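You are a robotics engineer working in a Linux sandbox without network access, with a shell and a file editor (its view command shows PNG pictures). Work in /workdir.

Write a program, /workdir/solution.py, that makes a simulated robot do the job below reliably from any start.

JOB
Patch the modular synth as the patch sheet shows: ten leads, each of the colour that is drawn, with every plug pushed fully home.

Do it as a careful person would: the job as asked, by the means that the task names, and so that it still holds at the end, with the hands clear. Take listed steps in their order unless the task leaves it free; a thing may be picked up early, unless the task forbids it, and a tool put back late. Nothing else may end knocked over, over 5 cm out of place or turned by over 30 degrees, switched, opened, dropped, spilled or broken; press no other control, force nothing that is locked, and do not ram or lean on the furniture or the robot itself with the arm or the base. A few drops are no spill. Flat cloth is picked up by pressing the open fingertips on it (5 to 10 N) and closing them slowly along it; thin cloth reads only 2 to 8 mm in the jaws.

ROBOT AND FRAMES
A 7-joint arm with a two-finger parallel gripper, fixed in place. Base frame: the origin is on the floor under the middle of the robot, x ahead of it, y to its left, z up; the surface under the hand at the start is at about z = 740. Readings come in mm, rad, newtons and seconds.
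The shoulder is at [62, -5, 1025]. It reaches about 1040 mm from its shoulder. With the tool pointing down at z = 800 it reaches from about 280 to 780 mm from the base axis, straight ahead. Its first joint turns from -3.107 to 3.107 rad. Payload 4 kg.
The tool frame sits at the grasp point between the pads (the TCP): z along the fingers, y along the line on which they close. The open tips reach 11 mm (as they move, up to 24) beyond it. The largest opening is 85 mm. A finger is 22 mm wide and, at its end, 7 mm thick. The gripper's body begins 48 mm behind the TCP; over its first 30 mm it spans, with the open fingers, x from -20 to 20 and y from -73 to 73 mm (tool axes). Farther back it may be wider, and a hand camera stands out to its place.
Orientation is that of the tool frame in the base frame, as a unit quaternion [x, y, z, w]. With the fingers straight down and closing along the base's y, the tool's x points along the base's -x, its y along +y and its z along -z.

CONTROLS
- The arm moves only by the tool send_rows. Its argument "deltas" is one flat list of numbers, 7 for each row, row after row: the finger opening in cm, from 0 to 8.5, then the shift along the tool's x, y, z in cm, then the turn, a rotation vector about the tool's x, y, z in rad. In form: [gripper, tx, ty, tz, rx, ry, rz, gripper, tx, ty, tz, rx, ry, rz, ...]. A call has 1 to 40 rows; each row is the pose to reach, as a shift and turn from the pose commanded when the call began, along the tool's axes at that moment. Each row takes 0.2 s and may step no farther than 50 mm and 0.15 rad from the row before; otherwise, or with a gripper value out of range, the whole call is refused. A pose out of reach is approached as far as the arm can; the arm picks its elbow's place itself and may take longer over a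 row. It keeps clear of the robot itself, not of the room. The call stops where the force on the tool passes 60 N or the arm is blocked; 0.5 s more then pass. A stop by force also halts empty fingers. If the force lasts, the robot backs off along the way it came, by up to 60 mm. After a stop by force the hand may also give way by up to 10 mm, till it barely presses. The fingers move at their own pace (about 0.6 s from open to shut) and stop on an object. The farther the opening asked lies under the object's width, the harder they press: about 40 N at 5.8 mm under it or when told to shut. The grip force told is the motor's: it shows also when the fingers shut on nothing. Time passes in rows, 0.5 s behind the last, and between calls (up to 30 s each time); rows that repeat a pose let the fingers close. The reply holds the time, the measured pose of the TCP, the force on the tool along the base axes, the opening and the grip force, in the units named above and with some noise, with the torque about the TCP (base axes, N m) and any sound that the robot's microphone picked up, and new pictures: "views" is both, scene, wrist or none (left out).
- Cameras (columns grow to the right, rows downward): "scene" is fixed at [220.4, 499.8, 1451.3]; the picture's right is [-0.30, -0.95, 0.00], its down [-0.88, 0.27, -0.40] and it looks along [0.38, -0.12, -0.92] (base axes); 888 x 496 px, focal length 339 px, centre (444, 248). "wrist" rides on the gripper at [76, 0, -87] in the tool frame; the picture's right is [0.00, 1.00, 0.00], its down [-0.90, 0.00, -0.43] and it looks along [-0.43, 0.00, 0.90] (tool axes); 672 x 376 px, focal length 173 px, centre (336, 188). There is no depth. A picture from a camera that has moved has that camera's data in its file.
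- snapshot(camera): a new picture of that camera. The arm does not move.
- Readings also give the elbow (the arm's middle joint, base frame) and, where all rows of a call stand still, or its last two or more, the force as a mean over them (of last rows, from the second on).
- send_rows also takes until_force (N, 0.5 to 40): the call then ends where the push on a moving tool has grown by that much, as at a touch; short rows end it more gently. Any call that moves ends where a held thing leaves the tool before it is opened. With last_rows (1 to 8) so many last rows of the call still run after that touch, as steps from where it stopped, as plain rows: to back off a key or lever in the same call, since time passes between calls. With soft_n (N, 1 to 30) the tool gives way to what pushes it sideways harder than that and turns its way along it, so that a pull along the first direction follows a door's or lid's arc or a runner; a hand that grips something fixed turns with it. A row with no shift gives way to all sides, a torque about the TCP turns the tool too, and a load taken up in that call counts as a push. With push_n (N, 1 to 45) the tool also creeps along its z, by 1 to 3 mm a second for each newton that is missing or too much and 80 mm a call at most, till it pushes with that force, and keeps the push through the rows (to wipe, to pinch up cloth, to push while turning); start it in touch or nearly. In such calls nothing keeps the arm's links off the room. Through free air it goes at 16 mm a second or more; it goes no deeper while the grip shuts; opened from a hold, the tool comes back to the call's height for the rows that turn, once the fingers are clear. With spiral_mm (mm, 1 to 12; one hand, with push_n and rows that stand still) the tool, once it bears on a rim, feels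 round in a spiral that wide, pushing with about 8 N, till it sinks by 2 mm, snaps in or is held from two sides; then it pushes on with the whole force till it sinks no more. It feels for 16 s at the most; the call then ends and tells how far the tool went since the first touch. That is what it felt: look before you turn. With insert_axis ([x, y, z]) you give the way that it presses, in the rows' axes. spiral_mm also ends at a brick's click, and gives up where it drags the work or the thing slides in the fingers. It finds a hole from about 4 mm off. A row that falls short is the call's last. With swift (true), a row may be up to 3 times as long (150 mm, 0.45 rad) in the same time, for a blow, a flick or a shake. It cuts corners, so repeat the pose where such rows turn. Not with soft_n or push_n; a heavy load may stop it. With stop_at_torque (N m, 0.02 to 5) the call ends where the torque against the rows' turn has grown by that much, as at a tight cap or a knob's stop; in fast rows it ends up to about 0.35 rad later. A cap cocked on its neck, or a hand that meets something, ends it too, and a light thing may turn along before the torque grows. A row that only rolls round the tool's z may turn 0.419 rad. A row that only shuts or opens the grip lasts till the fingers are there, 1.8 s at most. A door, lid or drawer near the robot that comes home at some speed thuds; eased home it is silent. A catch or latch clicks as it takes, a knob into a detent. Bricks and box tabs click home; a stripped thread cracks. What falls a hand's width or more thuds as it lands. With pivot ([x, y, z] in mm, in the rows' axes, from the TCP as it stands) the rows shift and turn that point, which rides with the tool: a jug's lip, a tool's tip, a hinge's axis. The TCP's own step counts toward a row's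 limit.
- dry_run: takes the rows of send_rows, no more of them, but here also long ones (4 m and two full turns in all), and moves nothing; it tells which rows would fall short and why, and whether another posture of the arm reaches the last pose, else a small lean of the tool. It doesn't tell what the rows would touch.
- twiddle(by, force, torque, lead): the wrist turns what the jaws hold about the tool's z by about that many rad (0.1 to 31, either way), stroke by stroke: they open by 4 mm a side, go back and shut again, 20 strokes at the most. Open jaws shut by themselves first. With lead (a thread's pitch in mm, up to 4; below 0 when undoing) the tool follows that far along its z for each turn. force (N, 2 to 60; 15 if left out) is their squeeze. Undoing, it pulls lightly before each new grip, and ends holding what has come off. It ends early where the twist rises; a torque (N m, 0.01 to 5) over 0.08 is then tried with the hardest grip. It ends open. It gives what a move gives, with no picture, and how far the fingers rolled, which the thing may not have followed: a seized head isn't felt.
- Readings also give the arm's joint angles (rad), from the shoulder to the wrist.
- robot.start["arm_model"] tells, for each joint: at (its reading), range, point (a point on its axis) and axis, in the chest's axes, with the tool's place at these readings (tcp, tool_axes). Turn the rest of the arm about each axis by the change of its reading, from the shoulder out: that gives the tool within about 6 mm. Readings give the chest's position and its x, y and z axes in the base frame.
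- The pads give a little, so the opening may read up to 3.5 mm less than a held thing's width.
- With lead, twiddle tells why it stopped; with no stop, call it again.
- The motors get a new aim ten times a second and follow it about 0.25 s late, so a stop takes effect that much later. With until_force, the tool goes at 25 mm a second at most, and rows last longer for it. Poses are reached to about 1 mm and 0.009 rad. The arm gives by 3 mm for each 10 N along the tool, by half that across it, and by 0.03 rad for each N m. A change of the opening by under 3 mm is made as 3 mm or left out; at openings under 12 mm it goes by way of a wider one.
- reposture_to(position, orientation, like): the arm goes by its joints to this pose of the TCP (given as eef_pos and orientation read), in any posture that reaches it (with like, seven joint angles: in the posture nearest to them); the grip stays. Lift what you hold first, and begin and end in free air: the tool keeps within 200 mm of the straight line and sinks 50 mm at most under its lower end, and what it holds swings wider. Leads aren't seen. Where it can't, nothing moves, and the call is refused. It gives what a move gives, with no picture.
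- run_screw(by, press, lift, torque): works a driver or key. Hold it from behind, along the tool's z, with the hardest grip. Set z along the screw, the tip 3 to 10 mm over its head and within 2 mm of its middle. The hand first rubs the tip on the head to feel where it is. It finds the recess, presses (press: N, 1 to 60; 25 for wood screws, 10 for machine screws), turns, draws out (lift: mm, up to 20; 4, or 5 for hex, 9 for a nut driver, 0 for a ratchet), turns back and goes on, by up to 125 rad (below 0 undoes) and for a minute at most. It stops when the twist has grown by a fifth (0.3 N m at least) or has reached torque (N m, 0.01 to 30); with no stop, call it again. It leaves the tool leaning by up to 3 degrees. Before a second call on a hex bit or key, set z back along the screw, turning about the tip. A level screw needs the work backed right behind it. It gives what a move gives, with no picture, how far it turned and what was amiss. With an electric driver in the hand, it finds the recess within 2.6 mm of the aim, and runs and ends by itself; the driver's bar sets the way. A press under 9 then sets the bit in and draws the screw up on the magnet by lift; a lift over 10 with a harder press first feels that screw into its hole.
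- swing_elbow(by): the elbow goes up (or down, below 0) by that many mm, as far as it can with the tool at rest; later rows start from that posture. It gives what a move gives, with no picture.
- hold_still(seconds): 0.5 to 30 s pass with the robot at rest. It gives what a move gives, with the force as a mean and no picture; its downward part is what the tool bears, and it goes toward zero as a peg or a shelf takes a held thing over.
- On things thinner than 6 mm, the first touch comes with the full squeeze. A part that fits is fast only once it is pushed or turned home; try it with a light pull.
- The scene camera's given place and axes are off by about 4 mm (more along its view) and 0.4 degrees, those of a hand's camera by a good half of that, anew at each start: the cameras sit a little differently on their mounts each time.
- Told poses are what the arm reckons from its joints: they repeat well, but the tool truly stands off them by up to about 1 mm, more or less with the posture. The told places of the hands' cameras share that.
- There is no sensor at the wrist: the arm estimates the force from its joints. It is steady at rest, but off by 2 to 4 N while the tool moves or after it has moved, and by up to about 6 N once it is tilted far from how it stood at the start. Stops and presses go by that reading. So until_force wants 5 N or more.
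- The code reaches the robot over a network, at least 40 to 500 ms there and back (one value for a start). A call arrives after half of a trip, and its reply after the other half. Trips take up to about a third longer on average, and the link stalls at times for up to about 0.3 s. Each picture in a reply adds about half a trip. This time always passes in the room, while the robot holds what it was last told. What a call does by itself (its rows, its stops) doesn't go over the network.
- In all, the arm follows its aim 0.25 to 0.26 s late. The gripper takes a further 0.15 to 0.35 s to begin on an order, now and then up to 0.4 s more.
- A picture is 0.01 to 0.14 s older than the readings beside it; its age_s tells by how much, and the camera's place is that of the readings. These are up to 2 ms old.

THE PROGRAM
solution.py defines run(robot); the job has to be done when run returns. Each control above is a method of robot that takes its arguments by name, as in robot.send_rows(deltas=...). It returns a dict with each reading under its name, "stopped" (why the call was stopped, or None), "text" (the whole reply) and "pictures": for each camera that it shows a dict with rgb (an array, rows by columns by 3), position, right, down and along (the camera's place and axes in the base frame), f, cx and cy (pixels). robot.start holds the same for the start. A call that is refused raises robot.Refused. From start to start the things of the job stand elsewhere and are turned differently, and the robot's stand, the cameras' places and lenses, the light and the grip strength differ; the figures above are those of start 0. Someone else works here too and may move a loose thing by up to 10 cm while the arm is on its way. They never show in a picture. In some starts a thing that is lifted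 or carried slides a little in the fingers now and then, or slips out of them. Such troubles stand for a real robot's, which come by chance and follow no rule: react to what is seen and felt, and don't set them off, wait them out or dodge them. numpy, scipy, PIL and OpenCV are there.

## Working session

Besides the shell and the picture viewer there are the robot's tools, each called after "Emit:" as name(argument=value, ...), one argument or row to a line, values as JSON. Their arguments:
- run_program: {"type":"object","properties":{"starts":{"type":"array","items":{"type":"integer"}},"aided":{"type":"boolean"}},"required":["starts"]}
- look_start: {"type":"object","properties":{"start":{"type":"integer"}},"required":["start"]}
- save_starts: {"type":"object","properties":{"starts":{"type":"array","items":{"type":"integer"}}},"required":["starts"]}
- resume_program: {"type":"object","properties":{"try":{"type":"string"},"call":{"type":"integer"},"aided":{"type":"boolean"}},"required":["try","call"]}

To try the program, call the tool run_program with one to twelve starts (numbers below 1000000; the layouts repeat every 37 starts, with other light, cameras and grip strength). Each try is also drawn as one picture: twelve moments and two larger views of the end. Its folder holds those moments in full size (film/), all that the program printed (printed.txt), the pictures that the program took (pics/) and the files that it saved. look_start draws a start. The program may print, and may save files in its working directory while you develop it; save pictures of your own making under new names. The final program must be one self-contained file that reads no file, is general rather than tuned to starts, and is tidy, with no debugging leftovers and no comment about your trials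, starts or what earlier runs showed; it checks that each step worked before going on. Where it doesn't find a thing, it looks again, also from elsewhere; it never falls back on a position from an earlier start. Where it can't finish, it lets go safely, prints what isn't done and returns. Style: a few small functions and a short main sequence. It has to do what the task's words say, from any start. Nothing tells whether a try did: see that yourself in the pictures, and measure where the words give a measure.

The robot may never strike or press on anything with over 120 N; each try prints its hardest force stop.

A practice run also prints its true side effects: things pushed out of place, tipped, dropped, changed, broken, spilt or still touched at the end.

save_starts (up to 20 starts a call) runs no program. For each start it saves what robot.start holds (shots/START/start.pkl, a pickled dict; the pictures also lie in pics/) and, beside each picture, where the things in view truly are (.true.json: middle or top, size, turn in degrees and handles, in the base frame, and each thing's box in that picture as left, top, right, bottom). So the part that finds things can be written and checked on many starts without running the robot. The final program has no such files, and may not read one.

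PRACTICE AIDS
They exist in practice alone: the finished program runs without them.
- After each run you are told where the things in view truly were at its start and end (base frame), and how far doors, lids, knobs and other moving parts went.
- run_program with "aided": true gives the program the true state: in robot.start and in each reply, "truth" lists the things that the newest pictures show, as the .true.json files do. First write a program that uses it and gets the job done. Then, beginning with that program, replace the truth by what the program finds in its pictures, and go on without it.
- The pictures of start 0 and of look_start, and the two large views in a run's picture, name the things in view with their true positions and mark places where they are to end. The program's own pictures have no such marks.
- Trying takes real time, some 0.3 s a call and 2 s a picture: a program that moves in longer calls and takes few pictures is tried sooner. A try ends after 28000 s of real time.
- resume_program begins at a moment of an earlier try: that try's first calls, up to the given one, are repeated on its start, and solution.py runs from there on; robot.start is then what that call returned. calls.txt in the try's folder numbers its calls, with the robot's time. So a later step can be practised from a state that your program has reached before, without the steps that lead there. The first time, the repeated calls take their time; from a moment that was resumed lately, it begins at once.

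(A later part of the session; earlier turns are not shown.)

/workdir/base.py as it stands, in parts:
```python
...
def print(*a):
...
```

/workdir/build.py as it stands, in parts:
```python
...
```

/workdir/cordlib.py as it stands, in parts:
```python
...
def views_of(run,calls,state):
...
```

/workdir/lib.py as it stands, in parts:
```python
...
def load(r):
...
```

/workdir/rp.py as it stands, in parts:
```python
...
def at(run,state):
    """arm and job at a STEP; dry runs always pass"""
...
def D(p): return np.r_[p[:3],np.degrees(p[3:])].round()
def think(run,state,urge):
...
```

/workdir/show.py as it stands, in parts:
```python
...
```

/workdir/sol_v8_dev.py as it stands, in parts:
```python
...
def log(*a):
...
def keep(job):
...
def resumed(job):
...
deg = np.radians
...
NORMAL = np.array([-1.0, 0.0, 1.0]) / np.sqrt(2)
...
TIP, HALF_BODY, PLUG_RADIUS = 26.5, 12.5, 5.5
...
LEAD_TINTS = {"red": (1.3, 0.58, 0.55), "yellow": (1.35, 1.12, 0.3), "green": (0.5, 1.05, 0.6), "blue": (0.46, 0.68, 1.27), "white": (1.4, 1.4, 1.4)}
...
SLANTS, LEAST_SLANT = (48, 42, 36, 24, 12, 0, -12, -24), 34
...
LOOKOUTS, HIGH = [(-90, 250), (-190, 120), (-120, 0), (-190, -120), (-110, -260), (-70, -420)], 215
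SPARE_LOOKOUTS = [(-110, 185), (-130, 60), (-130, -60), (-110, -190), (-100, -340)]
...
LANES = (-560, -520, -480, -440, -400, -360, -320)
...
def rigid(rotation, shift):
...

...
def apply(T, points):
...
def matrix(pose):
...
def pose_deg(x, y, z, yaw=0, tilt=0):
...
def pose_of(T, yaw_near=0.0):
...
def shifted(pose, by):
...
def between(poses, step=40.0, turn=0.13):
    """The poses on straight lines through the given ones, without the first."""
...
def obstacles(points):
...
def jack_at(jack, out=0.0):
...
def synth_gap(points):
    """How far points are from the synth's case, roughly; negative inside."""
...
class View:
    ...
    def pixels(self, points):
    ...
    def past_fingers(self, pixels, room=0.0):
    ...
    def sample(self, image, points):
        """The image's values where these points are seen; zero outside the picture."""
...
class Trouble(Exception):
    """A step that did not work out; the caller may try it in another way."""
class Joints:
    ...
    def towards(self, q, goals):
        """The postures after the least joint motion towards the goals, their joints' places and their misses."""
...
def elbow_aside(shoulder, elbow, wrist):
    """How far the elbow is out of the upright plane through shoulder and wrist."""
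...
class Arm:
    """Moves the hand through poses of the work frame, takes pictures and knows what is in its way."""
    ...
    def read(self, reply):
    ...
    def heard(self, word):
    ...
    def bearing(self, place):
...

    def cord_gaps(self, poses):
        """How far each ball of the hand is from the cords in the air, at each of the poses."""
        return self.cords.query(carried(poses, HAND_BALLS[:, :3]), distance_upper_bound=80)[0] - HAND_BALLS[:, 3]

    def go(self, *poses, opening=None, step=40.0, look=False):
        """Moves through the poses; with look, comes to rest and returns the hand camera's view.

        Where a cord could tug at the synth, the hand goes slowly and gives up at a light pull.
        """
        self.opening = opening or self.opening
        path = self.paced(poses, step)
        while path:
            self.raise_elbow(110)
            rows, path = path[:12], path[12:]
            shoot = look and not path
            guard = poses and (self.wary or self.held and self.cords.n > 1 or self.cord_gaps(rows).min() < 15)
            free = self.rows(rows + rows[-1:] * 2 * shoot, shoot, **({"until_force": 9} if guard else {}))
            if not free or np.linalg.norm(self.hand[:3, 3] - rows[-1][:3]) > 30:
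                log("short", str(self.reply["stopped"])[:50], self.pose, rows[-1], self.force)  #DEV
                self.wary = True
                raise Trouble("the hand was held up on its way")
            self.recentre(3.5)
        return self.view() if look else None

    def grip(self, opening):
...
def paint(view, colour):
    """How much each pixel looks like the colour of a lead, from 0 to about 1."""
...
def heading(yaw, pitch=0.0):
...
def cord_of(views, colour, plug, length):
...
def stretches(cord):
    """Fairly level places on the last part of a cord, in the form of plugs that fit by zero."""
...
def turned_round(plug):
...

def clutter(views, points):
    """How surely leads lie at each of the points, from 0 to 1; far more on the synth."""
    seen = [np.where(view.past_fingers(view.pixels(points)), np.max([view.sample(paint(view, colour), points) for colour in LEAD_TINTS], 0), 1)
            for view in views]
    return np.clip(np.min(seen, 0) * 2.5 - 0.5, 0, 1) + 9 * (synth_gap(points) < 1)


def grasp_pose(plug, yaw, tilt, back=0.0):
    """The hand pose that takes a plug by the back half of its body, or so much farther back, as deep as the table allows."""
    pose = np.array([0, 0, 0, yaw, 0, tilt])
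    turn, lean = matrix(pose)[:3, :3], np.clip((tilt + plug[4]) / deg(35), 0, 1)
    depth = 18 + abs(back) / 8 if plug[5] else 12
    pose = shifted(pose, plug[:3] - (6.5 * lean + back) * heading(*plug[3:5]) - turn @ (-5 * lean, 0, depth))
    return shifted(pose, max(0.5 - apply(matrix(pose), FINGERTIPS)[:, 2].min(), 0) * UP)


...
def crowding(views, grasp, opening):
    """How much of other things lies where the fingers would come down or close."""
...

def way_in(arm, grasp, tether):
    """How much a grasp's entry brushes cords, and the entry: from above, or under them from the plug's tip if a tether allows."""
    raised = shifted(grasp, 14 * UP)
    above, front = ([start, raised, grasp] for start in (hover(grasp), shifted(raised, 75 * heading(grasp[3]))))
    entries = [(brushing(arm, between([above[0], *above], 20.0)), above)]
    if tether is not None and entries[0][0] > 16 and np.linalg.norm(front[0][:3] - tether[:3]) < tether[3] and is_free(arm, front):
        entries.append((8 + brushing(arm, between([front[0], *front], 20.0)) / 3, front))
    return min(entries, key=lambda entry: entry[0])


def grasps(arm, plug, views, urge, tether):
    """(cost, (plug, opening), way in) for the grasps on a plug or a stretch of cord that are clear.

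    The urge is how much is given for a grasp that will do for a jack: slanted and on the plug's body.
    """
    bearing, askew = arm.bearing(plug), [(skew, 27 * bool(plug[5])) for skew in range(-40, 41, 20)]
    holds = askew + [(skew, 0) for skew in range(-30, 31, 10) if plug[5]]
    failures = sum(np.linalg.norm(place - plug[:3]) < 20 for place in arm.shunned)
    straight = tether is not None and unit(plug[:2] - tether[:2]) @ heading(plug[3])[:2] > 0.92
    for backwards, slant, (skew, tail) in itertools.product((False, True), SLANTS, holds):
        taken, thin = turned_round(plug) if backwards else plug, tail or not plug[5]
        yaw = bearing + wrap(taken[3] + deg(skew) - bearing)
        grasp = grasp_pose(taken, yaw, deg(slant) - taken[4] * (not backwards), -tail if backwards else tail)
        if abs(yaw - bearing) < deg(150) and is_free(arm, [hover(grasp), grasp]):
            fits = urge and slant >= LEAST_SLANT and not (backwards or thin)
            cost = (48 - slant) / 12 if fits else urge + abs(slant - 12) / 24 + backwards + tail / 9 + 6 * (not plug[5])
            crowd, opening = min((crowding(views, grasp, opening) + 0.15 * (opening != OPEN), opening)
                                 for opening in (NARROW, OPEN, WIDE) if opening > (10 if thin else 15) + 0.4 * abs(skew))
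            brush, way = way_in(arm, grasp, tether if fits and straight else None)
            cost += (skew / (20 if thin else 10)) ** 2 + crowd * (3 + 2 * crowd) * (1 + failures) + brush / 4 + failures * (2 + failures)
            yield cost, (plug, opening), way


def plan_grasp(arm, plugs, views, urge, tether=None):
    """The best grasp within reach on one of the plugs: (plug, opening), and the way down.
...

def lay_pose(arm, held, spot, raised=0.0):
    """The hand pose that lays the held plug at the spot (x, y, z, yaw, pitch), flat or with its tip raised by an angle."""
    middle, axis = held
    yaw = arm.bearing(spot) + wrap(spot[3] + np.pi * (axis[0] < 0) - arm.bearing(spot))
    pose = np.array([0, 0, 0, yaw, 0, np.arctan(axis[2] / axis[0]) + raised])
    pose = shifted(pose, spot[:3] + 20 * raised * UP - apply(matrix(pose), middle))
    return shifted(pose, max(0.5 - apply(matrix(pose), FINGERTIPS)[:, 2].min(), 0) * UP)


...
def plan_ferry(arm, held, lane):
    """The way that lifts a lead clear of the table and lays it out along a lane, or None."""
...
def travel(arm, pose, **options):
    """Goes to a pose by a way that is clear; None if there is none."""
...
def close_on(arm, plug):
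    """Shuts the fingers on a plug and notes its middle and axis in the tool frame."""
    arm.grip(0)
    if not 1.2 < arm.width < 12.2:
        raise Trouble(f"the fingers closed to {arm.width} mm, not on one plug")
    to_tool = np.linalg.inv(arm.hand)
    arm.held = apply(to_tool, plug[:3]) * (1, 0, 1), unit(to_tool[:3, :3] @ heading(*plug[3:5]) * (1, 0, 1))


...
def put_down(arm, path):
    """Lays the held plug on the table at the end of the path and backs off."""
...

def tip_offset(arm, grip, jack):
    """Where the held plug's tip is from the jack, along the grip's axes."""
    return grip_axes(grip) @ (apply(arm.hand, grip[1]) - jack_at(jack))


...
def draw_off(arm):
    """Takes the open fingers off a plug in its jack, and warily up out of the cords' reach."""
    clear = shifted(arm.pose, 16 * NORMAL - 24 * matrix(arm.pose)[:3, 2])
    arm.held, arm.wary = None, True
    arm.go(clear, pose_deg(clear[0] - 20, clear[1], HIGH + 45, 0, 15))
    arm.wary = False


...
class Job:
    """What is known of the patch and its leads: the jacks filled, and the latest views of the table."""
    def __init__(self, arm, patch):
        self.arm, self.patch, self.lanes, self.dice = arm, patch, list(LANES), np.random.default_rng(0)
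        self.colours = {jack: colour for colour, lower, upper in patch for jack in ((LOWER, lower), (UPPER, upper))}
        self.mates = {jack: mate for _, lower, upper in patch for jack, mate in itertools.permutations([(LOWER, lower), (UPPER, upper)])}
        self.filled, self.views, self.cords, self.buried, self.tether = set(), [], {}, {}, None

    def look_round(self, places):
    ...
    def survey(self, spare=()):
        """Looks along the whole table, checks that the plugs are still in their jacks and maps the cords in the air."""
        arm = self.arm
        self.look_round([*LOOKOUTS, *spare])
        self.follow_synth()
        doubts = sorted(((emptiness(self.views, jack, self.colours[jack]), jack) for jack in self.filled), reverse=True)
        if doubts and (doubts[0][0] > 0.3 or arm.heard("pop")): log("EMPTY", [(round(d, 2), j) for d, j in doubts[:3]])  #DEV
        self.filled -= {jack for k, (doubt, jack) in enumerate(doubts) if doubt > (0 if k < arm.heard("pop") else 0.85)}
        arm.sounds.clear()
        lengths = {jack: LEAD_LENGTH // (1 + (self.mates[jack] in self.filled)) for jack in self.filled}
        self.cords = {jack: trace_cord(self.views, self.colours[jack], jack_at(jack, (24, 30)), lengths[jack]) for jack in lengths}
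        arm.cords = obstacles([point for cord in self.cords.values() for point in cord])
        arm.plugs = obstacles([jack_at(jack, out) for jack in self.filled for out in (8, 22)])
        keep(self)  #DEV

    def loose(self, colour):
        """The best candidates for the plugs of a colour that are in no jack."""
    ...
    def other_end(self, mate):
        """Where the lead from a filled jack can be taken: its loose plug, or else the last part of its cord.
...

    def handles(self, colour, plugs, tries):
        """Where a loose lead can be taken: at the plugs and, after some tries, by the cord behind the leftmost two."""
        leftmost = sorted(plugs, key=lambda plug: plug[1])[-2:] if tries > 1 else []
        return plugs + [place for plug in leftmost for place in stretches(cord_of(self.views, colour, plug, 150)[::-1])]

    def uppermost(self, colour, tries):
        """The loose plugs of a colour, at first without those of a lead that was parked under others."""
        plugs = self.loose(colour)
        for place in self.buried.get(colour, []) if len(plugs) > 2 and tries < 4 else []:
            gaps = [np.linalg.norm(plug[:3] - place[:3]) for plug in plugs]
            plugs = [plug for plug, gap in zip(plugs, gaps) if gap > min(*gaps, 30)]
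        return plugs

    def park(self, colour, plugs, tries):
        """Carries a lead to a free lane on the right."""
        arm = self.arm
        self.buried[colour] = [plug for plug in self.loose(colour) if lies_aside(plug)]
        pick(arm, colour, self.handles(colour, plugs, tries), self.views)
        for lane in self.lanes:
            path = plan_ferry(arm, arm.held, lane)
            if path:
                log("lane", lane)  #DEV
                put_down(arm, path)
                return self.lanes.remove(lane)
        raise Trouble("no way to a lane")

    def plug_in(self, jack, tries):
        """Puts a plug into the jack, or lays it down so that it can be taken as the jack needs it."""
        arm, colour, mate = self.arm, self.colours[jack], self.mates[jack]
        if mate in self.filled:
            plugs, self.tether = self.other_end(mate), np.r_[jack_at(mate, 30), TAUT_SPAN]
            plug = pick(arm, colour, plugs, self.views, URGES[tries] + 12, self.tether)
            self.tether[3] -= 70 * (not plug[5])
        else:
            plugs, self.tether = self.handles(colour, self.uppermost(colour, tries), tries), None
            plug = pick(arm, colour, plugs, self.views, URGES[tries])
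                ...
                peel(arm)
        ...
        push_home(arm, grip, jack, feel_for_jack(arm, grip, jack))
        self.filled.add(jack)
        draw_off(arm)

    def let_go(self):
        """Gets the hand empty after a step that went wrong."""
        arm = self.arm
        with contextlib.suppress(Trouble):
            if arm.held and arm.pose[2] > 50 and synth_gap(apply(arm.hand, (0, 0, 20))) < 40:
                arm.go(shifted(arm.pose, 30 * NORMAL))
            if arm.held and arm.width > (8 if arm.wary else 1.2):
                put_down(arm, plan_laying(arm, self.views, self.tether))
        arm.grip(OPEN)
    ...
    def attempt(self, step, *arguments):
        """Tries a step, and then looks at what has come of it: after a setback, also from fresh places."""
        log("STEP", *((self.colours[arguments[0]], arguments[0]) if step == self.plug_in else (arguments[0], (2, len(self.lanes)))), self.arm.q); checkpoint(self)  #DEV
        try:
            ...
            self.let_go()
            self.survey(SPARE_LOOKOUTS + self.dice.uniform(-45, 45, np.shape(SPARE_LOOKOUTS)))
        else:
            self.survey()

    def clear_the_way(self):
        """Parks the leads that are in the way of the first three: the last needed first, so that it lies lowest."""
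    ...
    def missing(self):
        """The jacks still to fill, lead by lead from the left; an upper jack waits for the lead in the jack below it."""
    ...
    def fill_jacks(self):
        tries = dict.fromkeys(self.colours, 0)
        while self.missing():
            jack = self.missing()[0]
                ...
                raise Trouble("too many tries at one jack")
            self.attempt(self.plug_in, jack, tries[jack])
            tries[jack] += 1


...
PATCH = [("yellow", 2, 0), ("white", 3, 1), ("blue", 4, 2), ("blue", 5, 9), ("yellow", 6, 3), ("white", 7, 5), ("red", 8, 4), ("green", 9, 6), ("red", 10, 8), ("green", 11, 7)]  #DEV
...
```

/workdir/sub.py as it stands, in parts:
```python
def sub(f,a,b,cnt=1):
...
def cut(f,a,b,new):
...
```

```bash
cd /workdir; cat sub.py; cat > e9.py <<'E'
from sub import *
sub('30','''    def cord_gaps(self, poses):''','''    def steady_rows(self, poses):
        """How many of the poses the arm passes till its elbow would swing far out."""
        q, count = self.q[None], 0
        for count, pose in enumerate(poses, 1):
            q, joints, _ = self.joints.towards(q, self.work @ matrix(pose[None]))
            if elbow_aside(*joints[0, [1, 3, 5]]) > max(135, self.lean + 30):
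                break
        return count

    def cord_gaps(self, poses):''')
sub('30','''            rows, path = path[:12], path[12:]
''','''            count = self.steady_rows(path[:12])
            rows, path = path[:count], path[count:]
''')
sub('60','''def way_in(arm''','''def crossed(views, plug):
    """How surely another cord crosses a stretch of cord, or the cord just behind a plug."""
    places = plug[:3] + np.outer(np.arange(-15, 16, 5) - 29 * bool(plug[5]), heading(plug[3]))
    lines = np.multiply.outer(np.r_[-34:-13:4, 14:35:4], heading(plug[3] + deg(np.r_[-60:-19:4, 20:61:4])))
    seen = np.minimum(clutter(views, places[:, None, None] + lines), 1)
    return np.minimum(seen[:, :6].mean(1), seen[:, 6:].mean(1)).max()


def holds(views, plug):
    """(skew in degrees, distance behind the plug's body, extra cost) for the ways to hold a plug or a stretch of cord.

    A crossing of cords costs most, since the fingers jam on it.
    """
    on_cord = [(skew, 27 * bool(plug[5]), (3 if plug[5] else 6) + 30 * max(crossed(views, plug) - 0.4, 0)) for skew in range(-40, 41, 20)]
    on_body = [(skew, 0, 0) for skew in range(-30, 31, 10)] + [(skew, -12, 8) for skew in range(-30, 31, 15)]
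    return on_cord + on_body * bool(plug[5])


def way_in(arm''')
sub('60','''    bearing, askew = arm.bearing(plug), [(skew, 27 * bool(plug[5])) for skew in range(-40, 41, 20)]
    holds = askew + [(skew, 0) for skew in range(-30, 31, 10) if plug[5]]
    failures = sum(''','''    bearing, failures = arm.bearing(plug), sum(''')
sub('60','''(skew, tail) in itertools.product((False, True), SLANTS, holds):
        taken, thin = turned_round(plug) if backwards else plug, tail or not plug[5]''','''(skew, tail, extra) in itertools.product((False, True), SLANTS, holds(views, plug)):
        taken, thin = turned_round(plug) if backwards else plug, tail > 0 or not plug[5]''')
sub('60','''not (backwards or thin)
            cost = (48 - slant) / 12 if fits else urge + abs(slant - 12) / 24 + backwards + tail / 9 + 6 * (not plug[5])''','''not (backwards or extra)
            cost = (48 - slant) / 12 if fits else urge + abs(slant - 12) / 24 + backwards + extra''')
sub('70','''    if not 1.2 < arm.width < 12.2:''','''    if arm.reply["stopped"] or not 1.2 < arm.width < 12.2:''')
sub('70','''def tip_offset(arm''','''def ferry(arm, lanes):
    """Lays the held lead out along the first of the lanes that it can be carried to, and returns that."""
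    for lane in lanes:
        path = plan_ferry(arm, arm.held, lane)
        if path:
            log("lane", lane)  #DEV
            put_down(arm, path)
            return lane
    raise Trouble("no way to a lane")


def tip_offset(arm''')
sub('70','''    clear = shifted(arm.pose, 16 * NORMAL - 24 * matrix(arm.pose)[:3, 2])
    arm.held, arm.wary = None, True
    arm.go(clear, pose_deg(clear[0] - 20, clear[1], HIGH + 45, 0, 15))
    arm.wary = False
''','''    clear, arm.held, arm.wary = clear_of(arm.pose), None, True
    arm.go(clear, pose_deg(clear[0] - 20, clear[1], HIGH + 45, 0, 15))
    arm.wary = False


def pull_out(arm, jack, seated):
    """Takes a plug again at the pose in which it was let go, and draws it out of its jack."""
    arm.wary = True
    if not travel(arm, clear_of(seated), opening=17):
        raise Trouble("no way to the plug")
    arm.go(seated)
    close_on(arm, np.r_[jack_at(jack, HALF_BODY), 0, np.pi / 4])
    arm.rows(between([seated, shifted(seated, 22 * NORMAL)], 1.5), until_force=25)
    log("pulled", arm.pose - seated, arm.force, arm.reply["stopped"])  #DEV
    if not arm.heard("pop"):
        arm.rows(between([arm.pose, seated], 1.5), until_force=25)
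        arm.grip(17)
        draw_off(arm)
        raise Trouble("the plug does not come out")
    arm.wary = False
''')
sub('60','''def lay_pose(arm''','''def clear_of(seated):
    """The pose at which the open fingers are off a plug that they held in its jack."""
    return shifted(seated, 16 * NORMAL - 24 * matrix(seated)[:3, 2])


def lay_pose(arm''')
sub('80','''        self.filled, self.views, self.cords, self.buried, self.tether = set(), [], {}, {}, None
''','''        self.filled, self.seats, self.views, self.cords, self.buried, self.tether = set(), {}, [], {}, {}, None
''')
sub('80','''        arm.cords = obstacles([point for cord in self.cords.values() for point in cord])
        arm.plugs = obstacles([jack_at(jack, out) for jack in self.filled for out in (8, 22)])
        keep(self)  #DEV
''','''        self.mind(self.filled)
        keep(self)  #DEV

    def mind(self, jacks):
        """Has the arm keep clear of the plugs in these jacks and of their cords."""
        self.arm.cords = obstacles([point for jack in jacks for point in self.cords[jack]])
        self.arm.plugs = obstacles([jack_at(jack, out) for jack in jacks for out in (8, 22)])
''')
cut('80','''        for lane in self.lanes:''','''    def plug_in(''','''        self.lanes.remove(ferry(arm, self.lanes))

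''')
sub('80','''        self.filled.add(jack)
        draw_off(arm)
''','''        self.filled.add(jack)
        self.seats[jack] = arm.pose
        draw_off(arm)

    def unplug(self, jack):
        """Takes a lead whose other end cannot be got at out again, and lays it in the open."""
        self.tether = None
        self.mind(self.filled - {jack})
        pull_out(self.arm, jack, self.seats[jack])
        ferry(self.arm, LANES[::-1])
''')
sub('80','''        """Tries a step, and then looks at what has come of it: after a setback, also from fresh places."""
        log("STEP", *((self.colours[arguments[0]], arguments[0]) if step == self.plug_in else''','''        """Tries a step and looks at what has come of it, after a setback also from fresh places. False for a setback."""
        log("STEP", *((self.colours[arguments[0]], arguments[0]) if step != self.park else''')
sub('80','''np.shape(SPARE_LOOKOUTS)))
        else:
            self.survey()
''','''np.shape(SPARE_LOOKOUTS)))
            return False
        self.survey()
        return True
''')
sub('80','''        tries = dict.fromkeys(self.colours, 0)
''','''        tries, setbacks = dict.fromkeys(self.colours, 0), 0
''')
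sub('80','''            self.attempt(self.plug_in, jack, tries[jack])
            tries[jack] += 1
''','''            setbacks = 0 if self.attempt(self.plug_in, jack, tries[jack]) else setbacks + 1
            tries[jack] += 1
            if setbacks % 4 == 1 < setbacks and self.mates[jack] in self.filled:
                self.attempt(self.unplug, self.mates[jack])
''')
E
python3 e9.py && python3 build.py dev && cat > t63.py <<'E'
from rp import *
import glob
think('025_start83',798,17)
arm,job,col,jack=at('025_start97',233)
v=views_of('025_start97',[237],'runs/025_start97/state_233.pkl')
for p in job.loose('blue'): print(p,crossed(job.views,p),crossed(v,p))
print(crossed(v,np.array([-153.81,160.34,5.5,-0.52,0,0.75])))
v=views_of('025_start97',[i for i in range(197,203) if load('025_start97')[i][2].get('pictures')],'runs/025_start97/state_233.pkl')
print(len(v),crossed(v,np.array([-141.83,178.72,5.5,-0.04,0,0.75])),crossed(v,np.array([-153.4,161.58,5.5,-0.51,0,0.75])))
for run,s in (('025_start97',264),('025_start83',729),('025_start74',230),('025_start94',894),('025_start78',534),('024_start14',None)):
    if s is None: s=min(int(re.findall(r'state_(\d+)',p)[0]) for p in glob.glob(f'runs/{run}/state_*'))
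    arm,job,col,jack=at(run,s)
    import io,contextlib
    with contextlib.redirect_stdout(io.StringIO()): r=[(c[0],*p[:2].round().astype(int).tolist(),round(float(crossed(job.views,p)),2)) for c in LEAD_TINTS for p in job.loose(c)]
    print(run,s,r)
E
python3 t63.py
```

```text
def sub(f,a,b,cnt=1):
    import glob
    f=glob.glob(f'/workdir/src/{f}*')[0]
    s=open(f).read(); assert a in s,(f,a); open(f,'w').write(s.replace(a,b,cnt))
def cut(f,a,b,new):
    import glob
    f=glob.glob(f'/workdir/src/{f}*')[0]
    s=open(f).read(); i=s.index(a); j=s.index(b,i) if b else len(s); open(f,'w').write(s[:i]+new+s[j:])
end [-55.72  -6.27 139.24]
loose white [ -35.51 -135.58    9.5    -1.89    0.81] [-42.19 112.95   5.97  -0.85   0.32]
025_start83 798 white (1, 5) urge 17 plug [ -35.51 -135.58    9.5    -1.89   -0.1     0.81] 16.0 grasp [ -41. -152.   31.   72.    0.   12.] from [ -44. -162.   98.] room 2.4 [  0.   9. -10.  13.] plugs inf [-11. -14.  24.  -2.] cramp 0.0 brush 0 3
   lay [-119. -243.   27.   60.    0.   18.] 4
loose blue [-104.76 -151.68    7.09   -0.26    0.57] [-113.51 -184.54    7.54   -0.26    0.56] [-145.32  177.37    6.69   -0.21    0.49] [-155.29  161.3     8.45   -0.6     0.45] [-173.32  174.74    7.01   -0.49    0.41] [-209.08  187.29    6.52    2.75    0.38]
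[-104.76 -151.68    7.09   -0.26   -0.      0.57] 0.0 0.7963506678740183
[-113.51 -184.54    7.54   -0.26   -0.02    0.56] 0.0 0.0
[-145.32  177.37    6.69   -0.21   -0.12    0.49] 0.4136659900347392 1.0
[-155.29  161.3     8.45   -0.6    -0.24    0.45] 0.9742785692214966 1.0
1.0
2 1.0 0.9264134565989176
025_start97 264 [('r', 105, -576, 0.0), ('r', 78, -441, 0.0), ('r', -210, -423, 0.0), ('r', -175, -520, 0.0), ('y', 78, -409, 0.0), ('y', -96, 58, 0.0), ('y', -96, 24, 0.15), ('y', -217, -386, 0.03), ('g', -4, -565, 0.0), ('g', -7, -487, 0.0), ('g', -220, -496, 0.0), ('g', -187, -592, 0.0), ('b', -104, -152, 0.0), ('b', -113, -185, 0.0), ('b', -262, 110, 0.26), ('b', -188, 108, 0.0), ('w', -130, -7, 0.0), ('w', 70, -277, 0.0), ('w', 70, -311, 0.0), ('w', -129, -41, 0.0)]
025_start83 729 [('r', -202, -490, 0.0), ('r', 68, -442, 0.0), ('r', -179, -526, 0.0), ('r', 14, -464, 0.0), ('g', 76, -567, 0.0), ('g', 20, -484, 0.0), ('g', -194, -603, 0.0), ('g', -208, -503, 0.0), ('b', -165, 9, 0.0), ('w', 129, -293, 0.0), ('w', 134, -261, 0.0)]
025_start74 230 [('r', 43, -450, 0.0), ('r', -177, -434, 0.0), ('r', 11, -395, 0.0), ('r', -182, -524, 0.0), ('y', 75, -404, 0.0), ('y', -184, -461, 0.0), ('y', -117, 39, 0.0), ('y', -116, 5, 0.0), ('g', -9, -483, 0.0), ('g', 46, -568, 0.0), ('g', -190, -634, 0.0), ('g', -181, -600, 0.0), ('b', 80, -365, 0.0), ('b', -134, -411, 0.0), ('b', -83, -219, 0.0), ('b', -81, -185, 0.0), ('w', 84, -307, 0.0), ('w', -72, -97, 0.0), ('w', 87, -273, 0.0), ('w', -65, -128, 0.0)]
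025_start94 894 [('r', 106, -533, 0.0), ('r', 88, -505, 0.0), ('r', -177, -521, 0.0), ('r', -168, -442, 0.0), ('g', 71, -490, 0.0), ('g', -196, -473, 0.0), ('g', 99, -549, 0.0), ('g', -175, -559, 0.0), ('b', -132, -58, 0.0)]
025_start78 534 [('r', 76, -441, 0.0), ('r', -182, -421, 0.0), ('r', 41, -619, 0.0), ('r', -179, -520, 0.0), ('y', 78, -405, 0.0), ('y', -194, -397, 0.05), ('g', 99, -481, 0.0), ('g', -149, -590, 0.0), ('g', -14, -573, 0.0), ('g', -177, -479, 0.0), ('b', 86, -361, 0.0), ('b', 86, -376, 0.0), ('w', 80, -293, 0.0), ('w', 63, -264, 0.0)]
024_start14 35 [('r', 131, 257, 0.0), ('r', 114, 228, 0.0), ('r', -119, -282, 0.0), ('r', -130, -250, 0.0), ('y', -100, 260, 0.0), ('y', -108, 226, 0.0), ('y', -86, 3, 0.0), ('y', -80, 37, 0.04), ('g', -81, 78, 0.06), ('g', -82, 112, 0.01), ('g', -108, -103, 0.07), ('g', -138, -130, 0.0), ('b', -66, 190, 0.0), ('b', -63, 157, 0.01), ('b', -78, -212, 0.07), ('b', -77, -178, 0.0), ('w', -99, -27, 0.0), ('w', 52, -272, 0.0), ('w', -99, -62, 0.0), ('w', 44, -305, 0.0)]
```

```bash
cd /workdir; cat > t64.py <<'E'
from rp import *
import glob,os
from multiprocessing import Pool
A=pickle.load(open('closes.pkl','rb'))
def one(run):
    out=[]; L=load(run); lines=open(f'runs/{run}/dbg.txt').read().splitlines()
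    sts=sorted(int(re.findall(r'state_(\d+)',p)[0]) for p in glob.glob(f'runs/{run}/state_*'))
    for r,i,lift,f,w in A:
        if r!=run or w>9.4: continue
        l=[l for l in lines if re.match(r'\[\d+ .*\] (close|stretch) ',l) and int(l[1:].split()[0])<i][-1]; n=int(l[1:].split()[0])
        arrs=[np.array(a.split(),float) for a in re.findall(r'\[([-\d. e+]+)\]',l)]
        s=max(x for x in sts if x<=n); cs=[k for k in range(s+1,n+1) if L[k][2].get('pictures')]
        V=views_of(run,cs,f'runs/{run}/state_{s}.pkl')
        if 'stretch' in l: p=np.r_[arrs[1],0]
        else: p=min(arrs[1:],key=lambda o:np.linalg.norm(o[:3]-arrs[0][:3]))
        out.append((run[:3]+run[9:],i,'st' if 'stretch' in l else 'pl',len(V),w,lift,round(float(crossed(V,p)),2)))
    return out
if __name__=='__main__':
    runs=sorted({a[0] for a in A if a[0][:3] in('024','025')})
    R=[x for o in Pool(4).imap(one,runs) for x in o]
    print(len(R)); print(*sorted(R,key=lambda r:-r[-1])[:28],sep='\n')
E
python3 t64.py
```

```text
65
('024271', 372, 'pl', 2, 3.2, 0.7, 1.0)
('02440', 1341, 'pl', 3, 0.0, 0.1, 1.0)
('02484', 586, 'pl', 2, 2.9, 0.7, 1.0)
('02484', 1318, 'pl', 3, 3.6, 0.1, 1.0)
('02578', 206, 'pl', 3, 2.8, 0.8, 1.0)
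('02597', 206, 'pl', 3, 0.0, 4.0, 1.0)
('02597', 244, 'pl', 1, 3.9, 68.6, 1.0)
('02484', 483, 'pl', 3, 2.9, 0.4, 0.96)
('02597', 826, 'pl', 3, 2.7, 0.5, 0.86)
('02414', 995, 'pl', 3, 2.4, -0.2, 0.83)
('02484', 1130, 'pl', 3, 0.0, 2.5, 0.83)
('02587', 1004, 'pl', 3, 0.3, 0.5, 0.83)
('02594', 838, 'pl', 3, 2.7, 0.5, 0.83)
('024271', 1381, 'pl', 3, 0.0, 3.1, 0.67)
('02493', 325, 'pl', 2, 2.4, 0.1, 0.67)
('02594', 623, 'pl', 3, 0.0, -0.3, 0.67)
('02440', 779, 'pl', 2, 0.0, 0.1, 0.61)
('02594', 661, 'st', 3, 4.4, 0.1, 0.54)
('02452', 77, 'pl', 1, 0.0, 1.0, 0.53)
('02453', 919, 'pl', 2, 6.0, 0.1, 0.51)
('02578', 1540, 'st', 3, 6.4, 0.9, 0.42)
('024271', 916, 'st', 3, 4.0, 0.1, 0.41)
('02578', 674, 'st', 3, 2.4, -0.1, 0.39)
('02583', 997, 'st', 3, 0.4, 0.3, 0.38)
('02414', 778, 'pl', 3, 0.0, 0.1, 0.36)
('02453', 209, 'pl', 3, 6.8, -0.1, 0.35)
('02583', 915, 'st', 3, 2.4, 0.4, 0.35)
('02453', 444, 'pl', 3, 6.5, -1.5, 0.33)
```

```bash
cd /workdir; python3 show.py 025_start97 3 0.9 $(python3 - <<'E'
from rp import *
for run,i in (('024_start271',372),('024_start84',586),('024_start84',1318),('025_start78',206),('024_start84',483),('025_start97',826),('024_start14',995),('025_start94',838),('024_start93',325)):
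    L=load(run); lines=open(f'runs/{run}/dbg.txt').read().splitlines()
    s=max(int(l[1:].split()[0]) for l in lines if ' STEP ' in l and int(l[1:].split()[0])<i)
    print(f'{run}/{[k for k in range(s+1,i) if L[k][2].get("pictures")][0]}w:186,70,486,290',end=' ')
E
)
```

```text
(no output)
```

View /workdir/v/a.png

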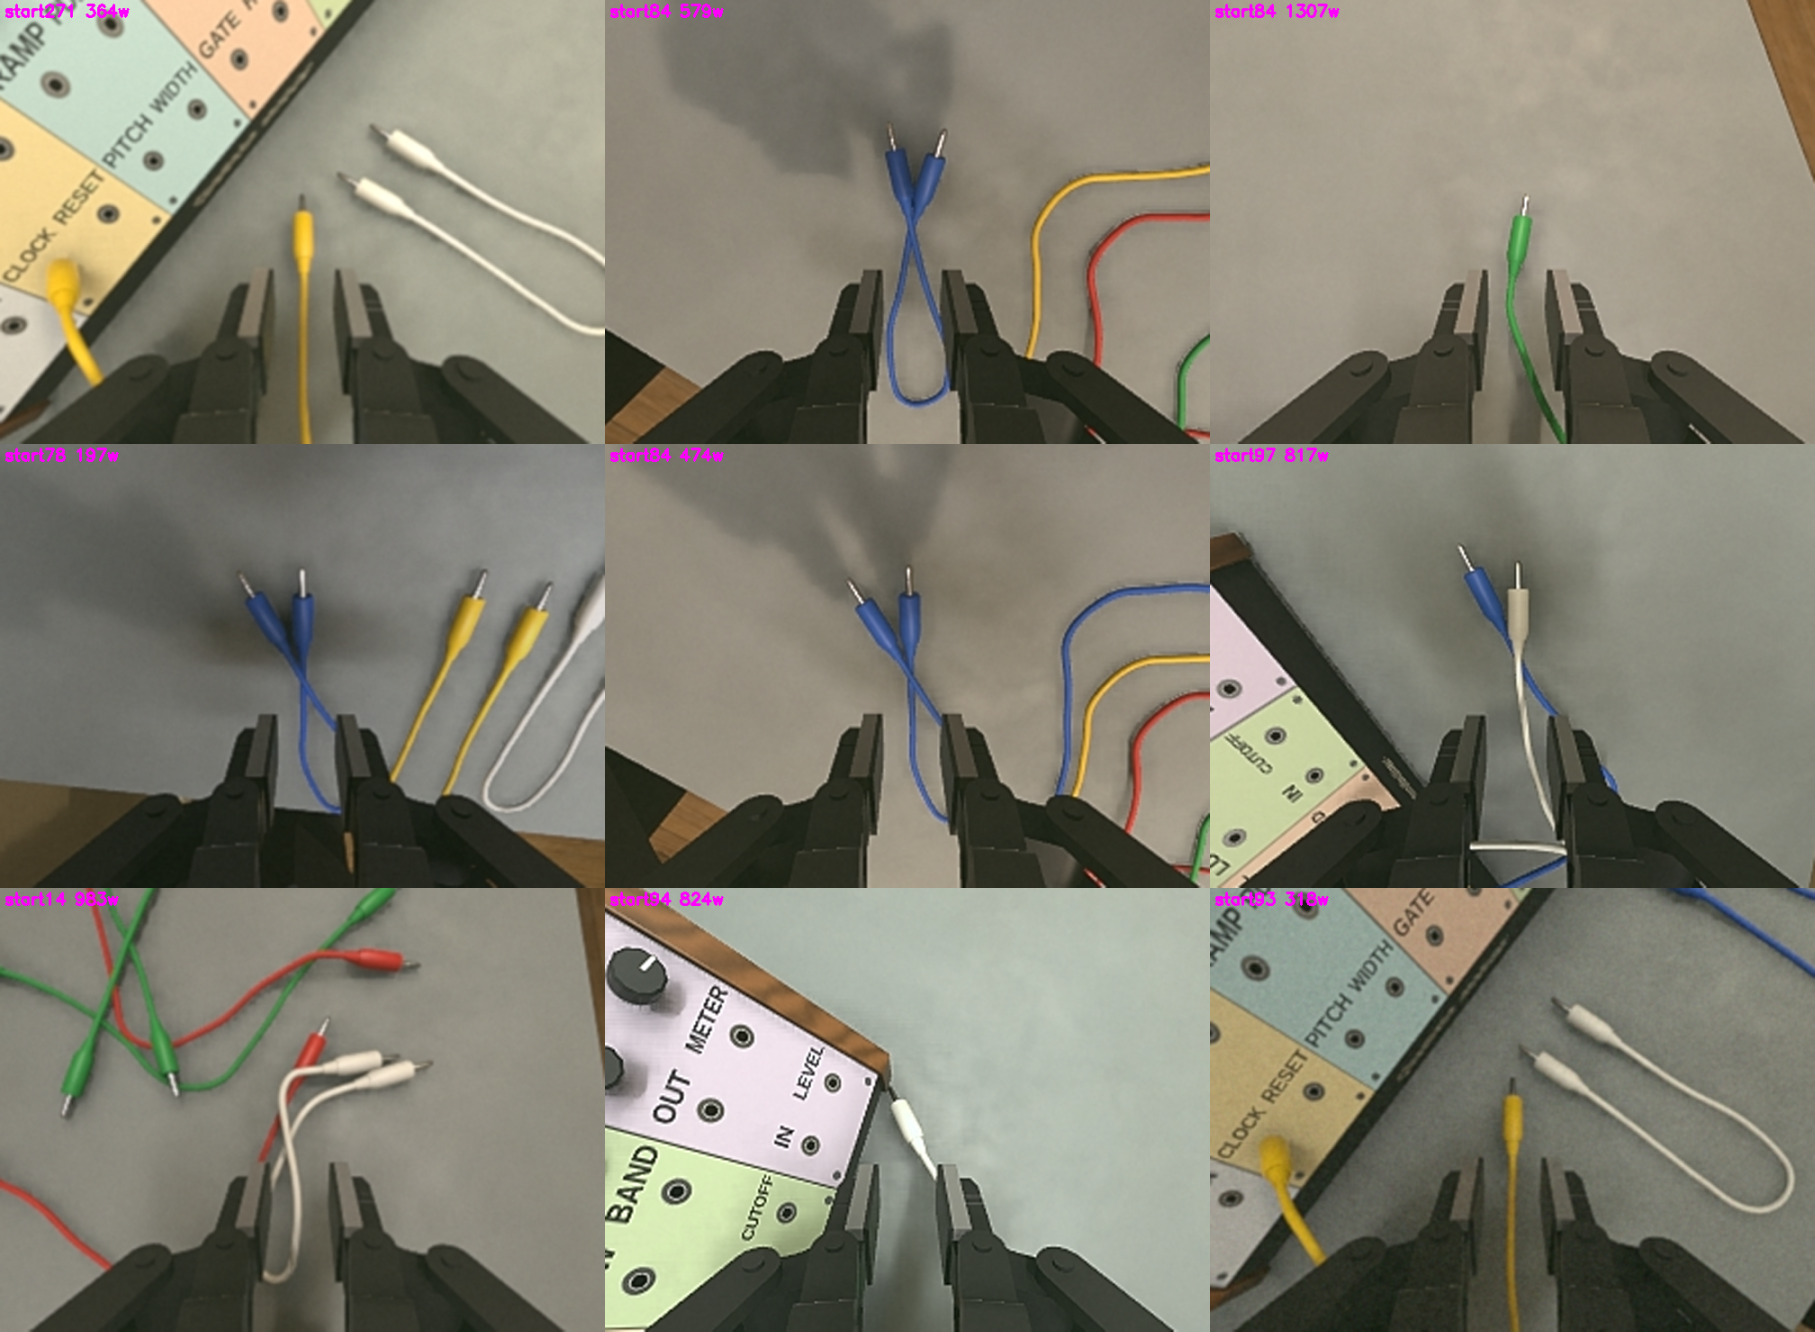

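```bash
cd /workdir; cat > e10.py <<'E'
from sub import *
cut('60','def clutter(','def grasp_pose','''def clutter(views, points, unseen=1.0):
    """How surely leads lie at each of the points, from 0 to 1; far more on the synth."""
    seen = np.min([np.where(view.past_fingers(view.pixels(points)), np.max([view.sample(paint(view, colour), points) for colour in LEAD_TINTS], 0), np.inf)
                   for view in views], 0)
    return np.where(seen < np.inf, np.clip(seen * 2.5 - 0.5, 0, 1), unseen) + 9 * (synth_gap(points) < 1)


''')
sub('60','''    seen = np.minimum(clutter(views, places[:, None, None] + lines), 1)''','''    seen = np.minimum(clutter(views, places[:, None, None] + lines, 0.4), 1)''')
cut('80','    def handles(','    def uppermost','''    def handles(self, colour, plugs, tries):
        """Where a loose lead can be taken: at the plugs and, after some tries or past a crossing, by the cord of the leftmost two."""
        hard = [plug for plug in sorted(plugs, key=lambda plug: plug[1])[-2:] if tries > 1 or crossed(self.views, plug) > 0.4]
        return plugs + [place for plug in hard for place in stretches(cord_of(self.views, colour, plug, 150)[::-1])]

''')
E
python3 e10.py; python3 build.py dev; python3 t64.py | head -20
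cat > t65.py <<'E'
from rp import *
import io,contextlib
from multiprocessing import Pool
def one(a):
    run,i=a; lines=open(f'runs/{run}/dbg.txt').read().splitlines()
    s=max(int(l[1:].split()[0]) for l in lines if ' STEP ' in l and int(l[1:].split()[0])<i)
    arm,job,col,jack=at(run,s)
    with contextlib.redirect_stdout(io.StringIO()):
        if jack[0]==2:
            plugs=[p for p in job.loose(col) if p[1]>100]; c=job.handles(col,plugs,0); urge=0
        elif job.mates[jack] in job.filled: c=job.other_end(job.mates[jack]); urge=8
        else: c=job.handles(col,job.uppermost(col,0),0); urge=5
        (plug,op),path=plan_grasp(arm,c,job.views,urge)
    off=(apply(matrix(path[-1]),(0,0,19))-plug[:3])@heading(plug[3])
    return f'{run} {s} {col} {jack} n {len(c)} crossed {[round(float(crossed(job.views,p)),2) for p in c if p[5]]} plug {plug} op {op} along {off:.0f} {D(path[-1])} crowd {crowding(job.views,path[-1],op):.1f}'
if __name__=='__main__':
    print(*Pool(4).map(one,(('024_start84',586),('025_start78',206),('024_start84',483),('025_start97',826),('024_start14',995),('025_start97',206),('025_start97',244))),sep='\n')
E
python3 t65.py
```

```text
65
('02484', 586, 'pl', 2, 2.9, 0.7, 1.0)
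('02578', 206, 'pl', 3, 2.8, 0.8, 1.0)
('02597', 206, 'pl', 3, 0.0, 4.0, 1.0)
('02484', 483, 'pl', 3, 2.9, 0.4, 0.96)
('02597', 826, 'pl', 3, 2.7, 0.5, 0.86)
('02414', 995, 'pl', 3, 2.4, -0.2, 0.83)
('02597', 244, 'pl', 1, 3.9, 68.6, 0.63)
('02440', 779, 'pl', 2, 0.0, 0.1, 0.61)
('02452', 77, 'pl', 1, 0.0, 1.0, 0.53)
('02453', 919, 'pl', 2, 6.0, 0.1, 0.51)
('02578', 1540, 'st', 3, 6.4, 0.9, 0.42)
('024271', 372, 'pl', 2, 3.2, 0.7, 0.4)
('024271', 916, 'st', 3, 4.0, 0.1, 0.4)
('02440', 1341, 'pl', 3, 0.0, 0.1, 0.4)
('02484', 1318, 'pl', 3, 3.6, 0.1, 0.4)
('02578', 674, 'st', 3, 2.4, -0.1, 0.39)
('02583', 997, 'st', 3, 0.4, 0.3, 0.38)
('02414', 778, 'pl', 3, 0.0, 0.1, 0.36)
('02453', 209, 'pl', 3, 6.8, -0.1, 0.35)
024_start84 576 blue (0, 5) n 8 crossed [0.98] plug [-173.9  -342.17    6.13    0.9    -0.06    0.  ] op 22.0 along 1 [-176. -345.   27.   51.    0.   16.] crowd 0.0
025_start78 195 blue (2, 2) n 16 crossed [0.42, 0.76] plug [-121.16  164.97    6.13    0.62   -0.05    0.44] op 22.0 along -26 [-136.  151.   27.   15.    0.  -21.] crowd 0.2
024_start84 470 blue (0, 4) n 11 crossed [0.0, 0.1, 0.82, 0.0] plug [-128.42 -203.3     8.03    1.26   -0.29    0.43] op 22.0 along -28 [-140. -238.   27.   72.    0.   29.] crowd 0.1
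025_start97 814 white (1, 5) n 8 crossed [0.41] plug [-130.25 -104.99    9.77   -1.95    0.32    0.82] op 22.0 along -26 [-121.  -83.   40. -112.    0.   -6.] crowd 0.0
024_start14 980 white (0, 7) n 2 crossed [0.0, 0.0] plug [-111.49 -441.18    7.94   -1.67    0.28    0.49] op 22.0 along -1 [-110. -430.   28.  -96.    0.   32.] crowd 0.0
025_start97 193 blue (2, 2) n 16 crossed [0.62, 0.96] plug [-142.28  178.84    7.5    -0.04    0.01    0.53] op 22.0 along 0 [-138.  178.   26.  168.    0.   12.] crowd 0.5
025_start97 233 blue (2, 2) n 16 crossed [0.41, 0.97] plug [-249.28  214.      3.89   -0.18    0.05    0.  ] op 22.0 along -0 [-249.  214.   25.  -10.    0.   -3.] crowd 0.0
```

```bash
cd /workdir; python3 t37.py 025_start83 798 780 786; cat > m_unplug.py <<'E'
def run(robot):
    arm = Arm(robot); job = Job(arm, PATCH); resumed(job)
    job.seats[(0, 7)] = np.array(SEAT)
    job.attempt(job.unplug, (0, 7))
    for k in range(5):
        jack = job.missing()[0]
        if jack == (0, 8): break
        job.attempt(job.plug_in, jack, k)
E
python3 - <<'E'
from rp import *
L=load('025_start83'); W=pickle.load(open('runs/025_start83/state_798.pkl','rb'))[1]['work']; o=L[784][2]
print(L[784][1]['deltas'][:7])
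p=pose_of(np.linalg.inv(W)@rigid(Rotation.from_quat(o['orientation']).as_matrix(),o['eef_pos'])); print(p)
open('m_unplug.py','a').write(f'SEAT={p.tolist()}\n')
E
RESUME=/workdir/runs/025_start83/state_798.pkl python3 build.py dev m_unplug.py
```

```text
780 send_ 7 9 [-21. -45.  99.  -0.   0.   3.] F [-1.  1. -0.] M [-0.2 -0.5  0. ] w 10.8   
781 send_ 10 9 [-13. -44.  92.  -0.   0.   3.] F [-5.  1.  3.] M [-0.1 -0.1  0.1] w 10.8   
782 send_ 15 18 [ -6. -44.  85.   0.  -0.   2.] F [-17.  -1.  13.] M [-0.   0.   0.2] w 10.8  snap 
783 send_ 1  [ -7. -45.  85.  -0.   0.   3.] F [-2.  0.  1.] M [-0.1 -0.2  0.1] w 10.8   
784 send_ 1  [ -7. -45.  85.  -0.   0.   3.] F [-1.  0.  1.] M [-0.3 -0.2  0.1] w 16.8   
785 send_ 5 9 [-40. -45. 260.  -0.   0.  15.] F [-0. -0. -1.] M [-0.1 -0.3  0. ] w 16.8   
786 swing 0  [-40. -45. 260.  -0.   0.  15.] F [-1. -0.  0.] M [-0.1 -0.4  0.1] w 16.8   
[1.7, 8.837375276016245e-15, -7.105427357601002e-16, -7.105427357601002e-15, -5.466251608175456e-18, 5.173699054004867e-18, -3.928142114047451e-17]
[ -6.79 -44.61  85.48  -0.     0.     0.05]
```

Emit:
resume_program(
  try="025_start83",
  call=798,
)

```text
start 83: the program ran to its end; ended at 2189 s after 112 calls; force stops 0; side effects: none; picture: runs/031_start83/film.png
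truly, at the start (base frame, mm): yellow patch lead middle [274.0, 421.0, 743.0]; yellow patch plug middle [318.0, 505.0, 745.0], turned 142.0 degrees; yellow patch plug middle [345.0, 484.0, 745.0], turned 142.0 degrees; blue patch lead middle [404.0, 277.0, 743.0]; blue patch plug middle [463.0, 350.0, 745.0], turned 131.0 degrees; blue patch plug middle [486.0, 325.0, 745.0], turned 131.0 degrees; yellow patch lead middle [63.0, 606.0, 743.0]; yellow patch plug middle [148.0, 647.0, 745.0], turned 105.0 degrees; yellow patch plug middle [157.0, 614.0, 745.0], turned 105.0 degrees; red patch lead middle [373.0, 803.0, 743.0]; red patch plug middle [305.0, 747.0, 745.0], turned 127.0 degrees; red patch plug middle [325.0, 720.0, 745.0], turned 127.0 degrees; green patch lead middle [332.0, 301.0, 743.0]; green patch plug middle [382.0, 380.0, 745.0], turned 138.0 degrees; green patch plug middle [407.0, 357.0, 745.0], turned 138.0 degrees; green patch lead middle [224.0, 471.0, 743.0]
truly, at the end (base frame, mm): yellow patch lead middle [298.0, 591.0, 854.0]; yellow patch plug middle [368.0, 600.0, 798.0], turned 134.0 degrees; yellow patch plug middle [348.0, 664.0, 827.0], turned 102.0 degrees; blue patch lead middle [340.0, 548.0, 851.0]; blue patch plug middle [410.0, 557.0, 798.0], turned 132.0 degrees; blue patch plug middle [390.0, 621.0, 827.0], turned 114.0 degrees; yellow patch lead middle [370.0, 520.0, 838.0]; yellow patch plug middle [411.0, 599.0, 827.0], turned -120.0 degrees; yellow patch plug middle [451.0, 514.0, 798.0], turned 135.0 degrees; red patch lead middle [793.0, 69.0, 744.0]; red patch plug middle [678.0, 23.0, 747.0], turned -73.0 degrees; red patch plug middle [788.0, 195.0, 745.0], turned -152.0 degrees; green patch lead middle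 [674.0, 146.0, 744.0]; green patch plug middle [797.0, 194.0, 757.0], turned 109.0 degrees; green patch plug middle [649.0, 18.0, 745.0], turned -1.0 degrees; green patch lead middle [776.0, 91.0, 743.0]
```

```bash
cd /workdir; cut -c1-220 runs/031_start83/dbg.txt | grep -v loose; python3 top.py 2 $(ls runs/031_start83 | grep state_ | sed 's/state_//;s/.pkl//' | sort -n | sed 's#^#031_start83/#')
```

```text
[12 1907s 1365r] fit [ 0.12  0.12 -0.   -0.  ] 57 0.09
[12 1907s 1366r] STEP white (0, 7) [ 1.28  0.87 -0.27  0.84  0.3   1.35 -0.74]
[17 1931s 1385r] HEARD pop
[17 1931s 1385r] pulled [-15.56   0.    15.56   0.     0.     0.  ] [ 0.56  0.29 -1.9 ] None
[18 1931s 1386r] lane -320
[21 1970s 1442r] swing 146 [-0.18  1.06 -0.78  1.42  0.13  0.36  0.92]
[24 1980s 1454r] lowered False [-0.08  0.02  0.05] [-0.78 -3.41  1.2 ]
[26 1983s 1459r] swing 72 [-0.03  1.1  -0.38  1.25 -0.8   0.63  1.81]
[37 2000s 1471r] recentre [ 0.17 -2.5   2.48]
[39 2003s 1474r] fit [ 0.12  0.24 -0.   -0.  ] 56 0.07
[39 2003s 1474r] EMPTY [(np.float32(0.84), (0, 7)), (np.float32(-0.49), (1, 1)), (np.float32(-0.77), (0, 3))]
[39 2003s 1475r] STEP white (0, 7) [ 1.54  0.86  0.41  0.86 -0.26  1.34 -0.47]
[41 2012s 1483r] swing 140 [ 1.54  0.94  0.9   1.33 -0.29  1.11 -1.41]
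[46 2022s 1491r] close [-108.42 -289.2     8.01   -2.51    0.01    0.77] 2 [-108.48 -289.28    7.3    -2.52   -0.03    0.86] [-108.47 -289.14    7.61   -2.52   -0.05    0.86]
[47 2022s 1492r] grasp [10. 36.] 0 0 
[49 2027s 1494r] lowered False [-0.01  0.11 -0.14] [-0.7   3.17  1.8 ]
[52 2034s 1503r] held [ 1.83  0.98 -0.03] 0.6 10.8
[58 2062s 1543r] poke [ 0.  -0.4] [-0.76  0.33  6.68] 5.5 False 10.8
[59 2066s 1550r] HEARD snap
[59 2066s 1550r] push [-0.63 -0.04 16.51] 19.8 snap 10.8
[74 2095s 1570r] fit [ 0.12  0.12 -0.   -0.  ] 57 0.08
[74 2095s 1571r] STEP white (1, 5) [ 0.09  0.84 -0.37  0.93  0.22  1.29  0.38]
[74 2095s 1571r] end [-91.56 -62.37   8.05]
[77 2106s 1581r] swing 145 [-0.07  0.7  -0.81  2.    0.18  0.18  0.7 ]
[80 2112s 1585r] swing 115 [ 0.12  0.76 -0.56  2.09 -1.8   0.18  2.74]
[83 2120s 1588r] close [-89.18 -56.24   8.96   0.5   -0.06   0.69] 2 [-89.31 -55.67   7.69   0.49  -0.05   0.89] [-89.29 -55.65   7.59   0.5   -0.05   0.89]
[84 2120s 1589r] grasp [10. 42.] 0 0 
[86 2125s 1591r] lowered False [ 0.39  0.22 -0.31] [-0.85 -3.34 -0.1 ]
[89 2132s 1603r] held [ 1.09  1.37 -0.  ] 0.56 11.2
[95 2156s 1656r] poke [ 0.  -0.4] [-0.43 -0.08  8.17] 2.1 False 11.2
[96 2159s 1667r] HEARD snap
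[96 2159s 1667r] push [ 0.33 -0.05 15.08] 4.0 snap 10.8
[99 2169s 1682r] swing 82 [ 1.3   0.73  0.67  1.09 -0.44  1.19  0.05]
[112 2189s 1696r] fit [-0.    0.13 -0.    0.17] 54 0.15
```

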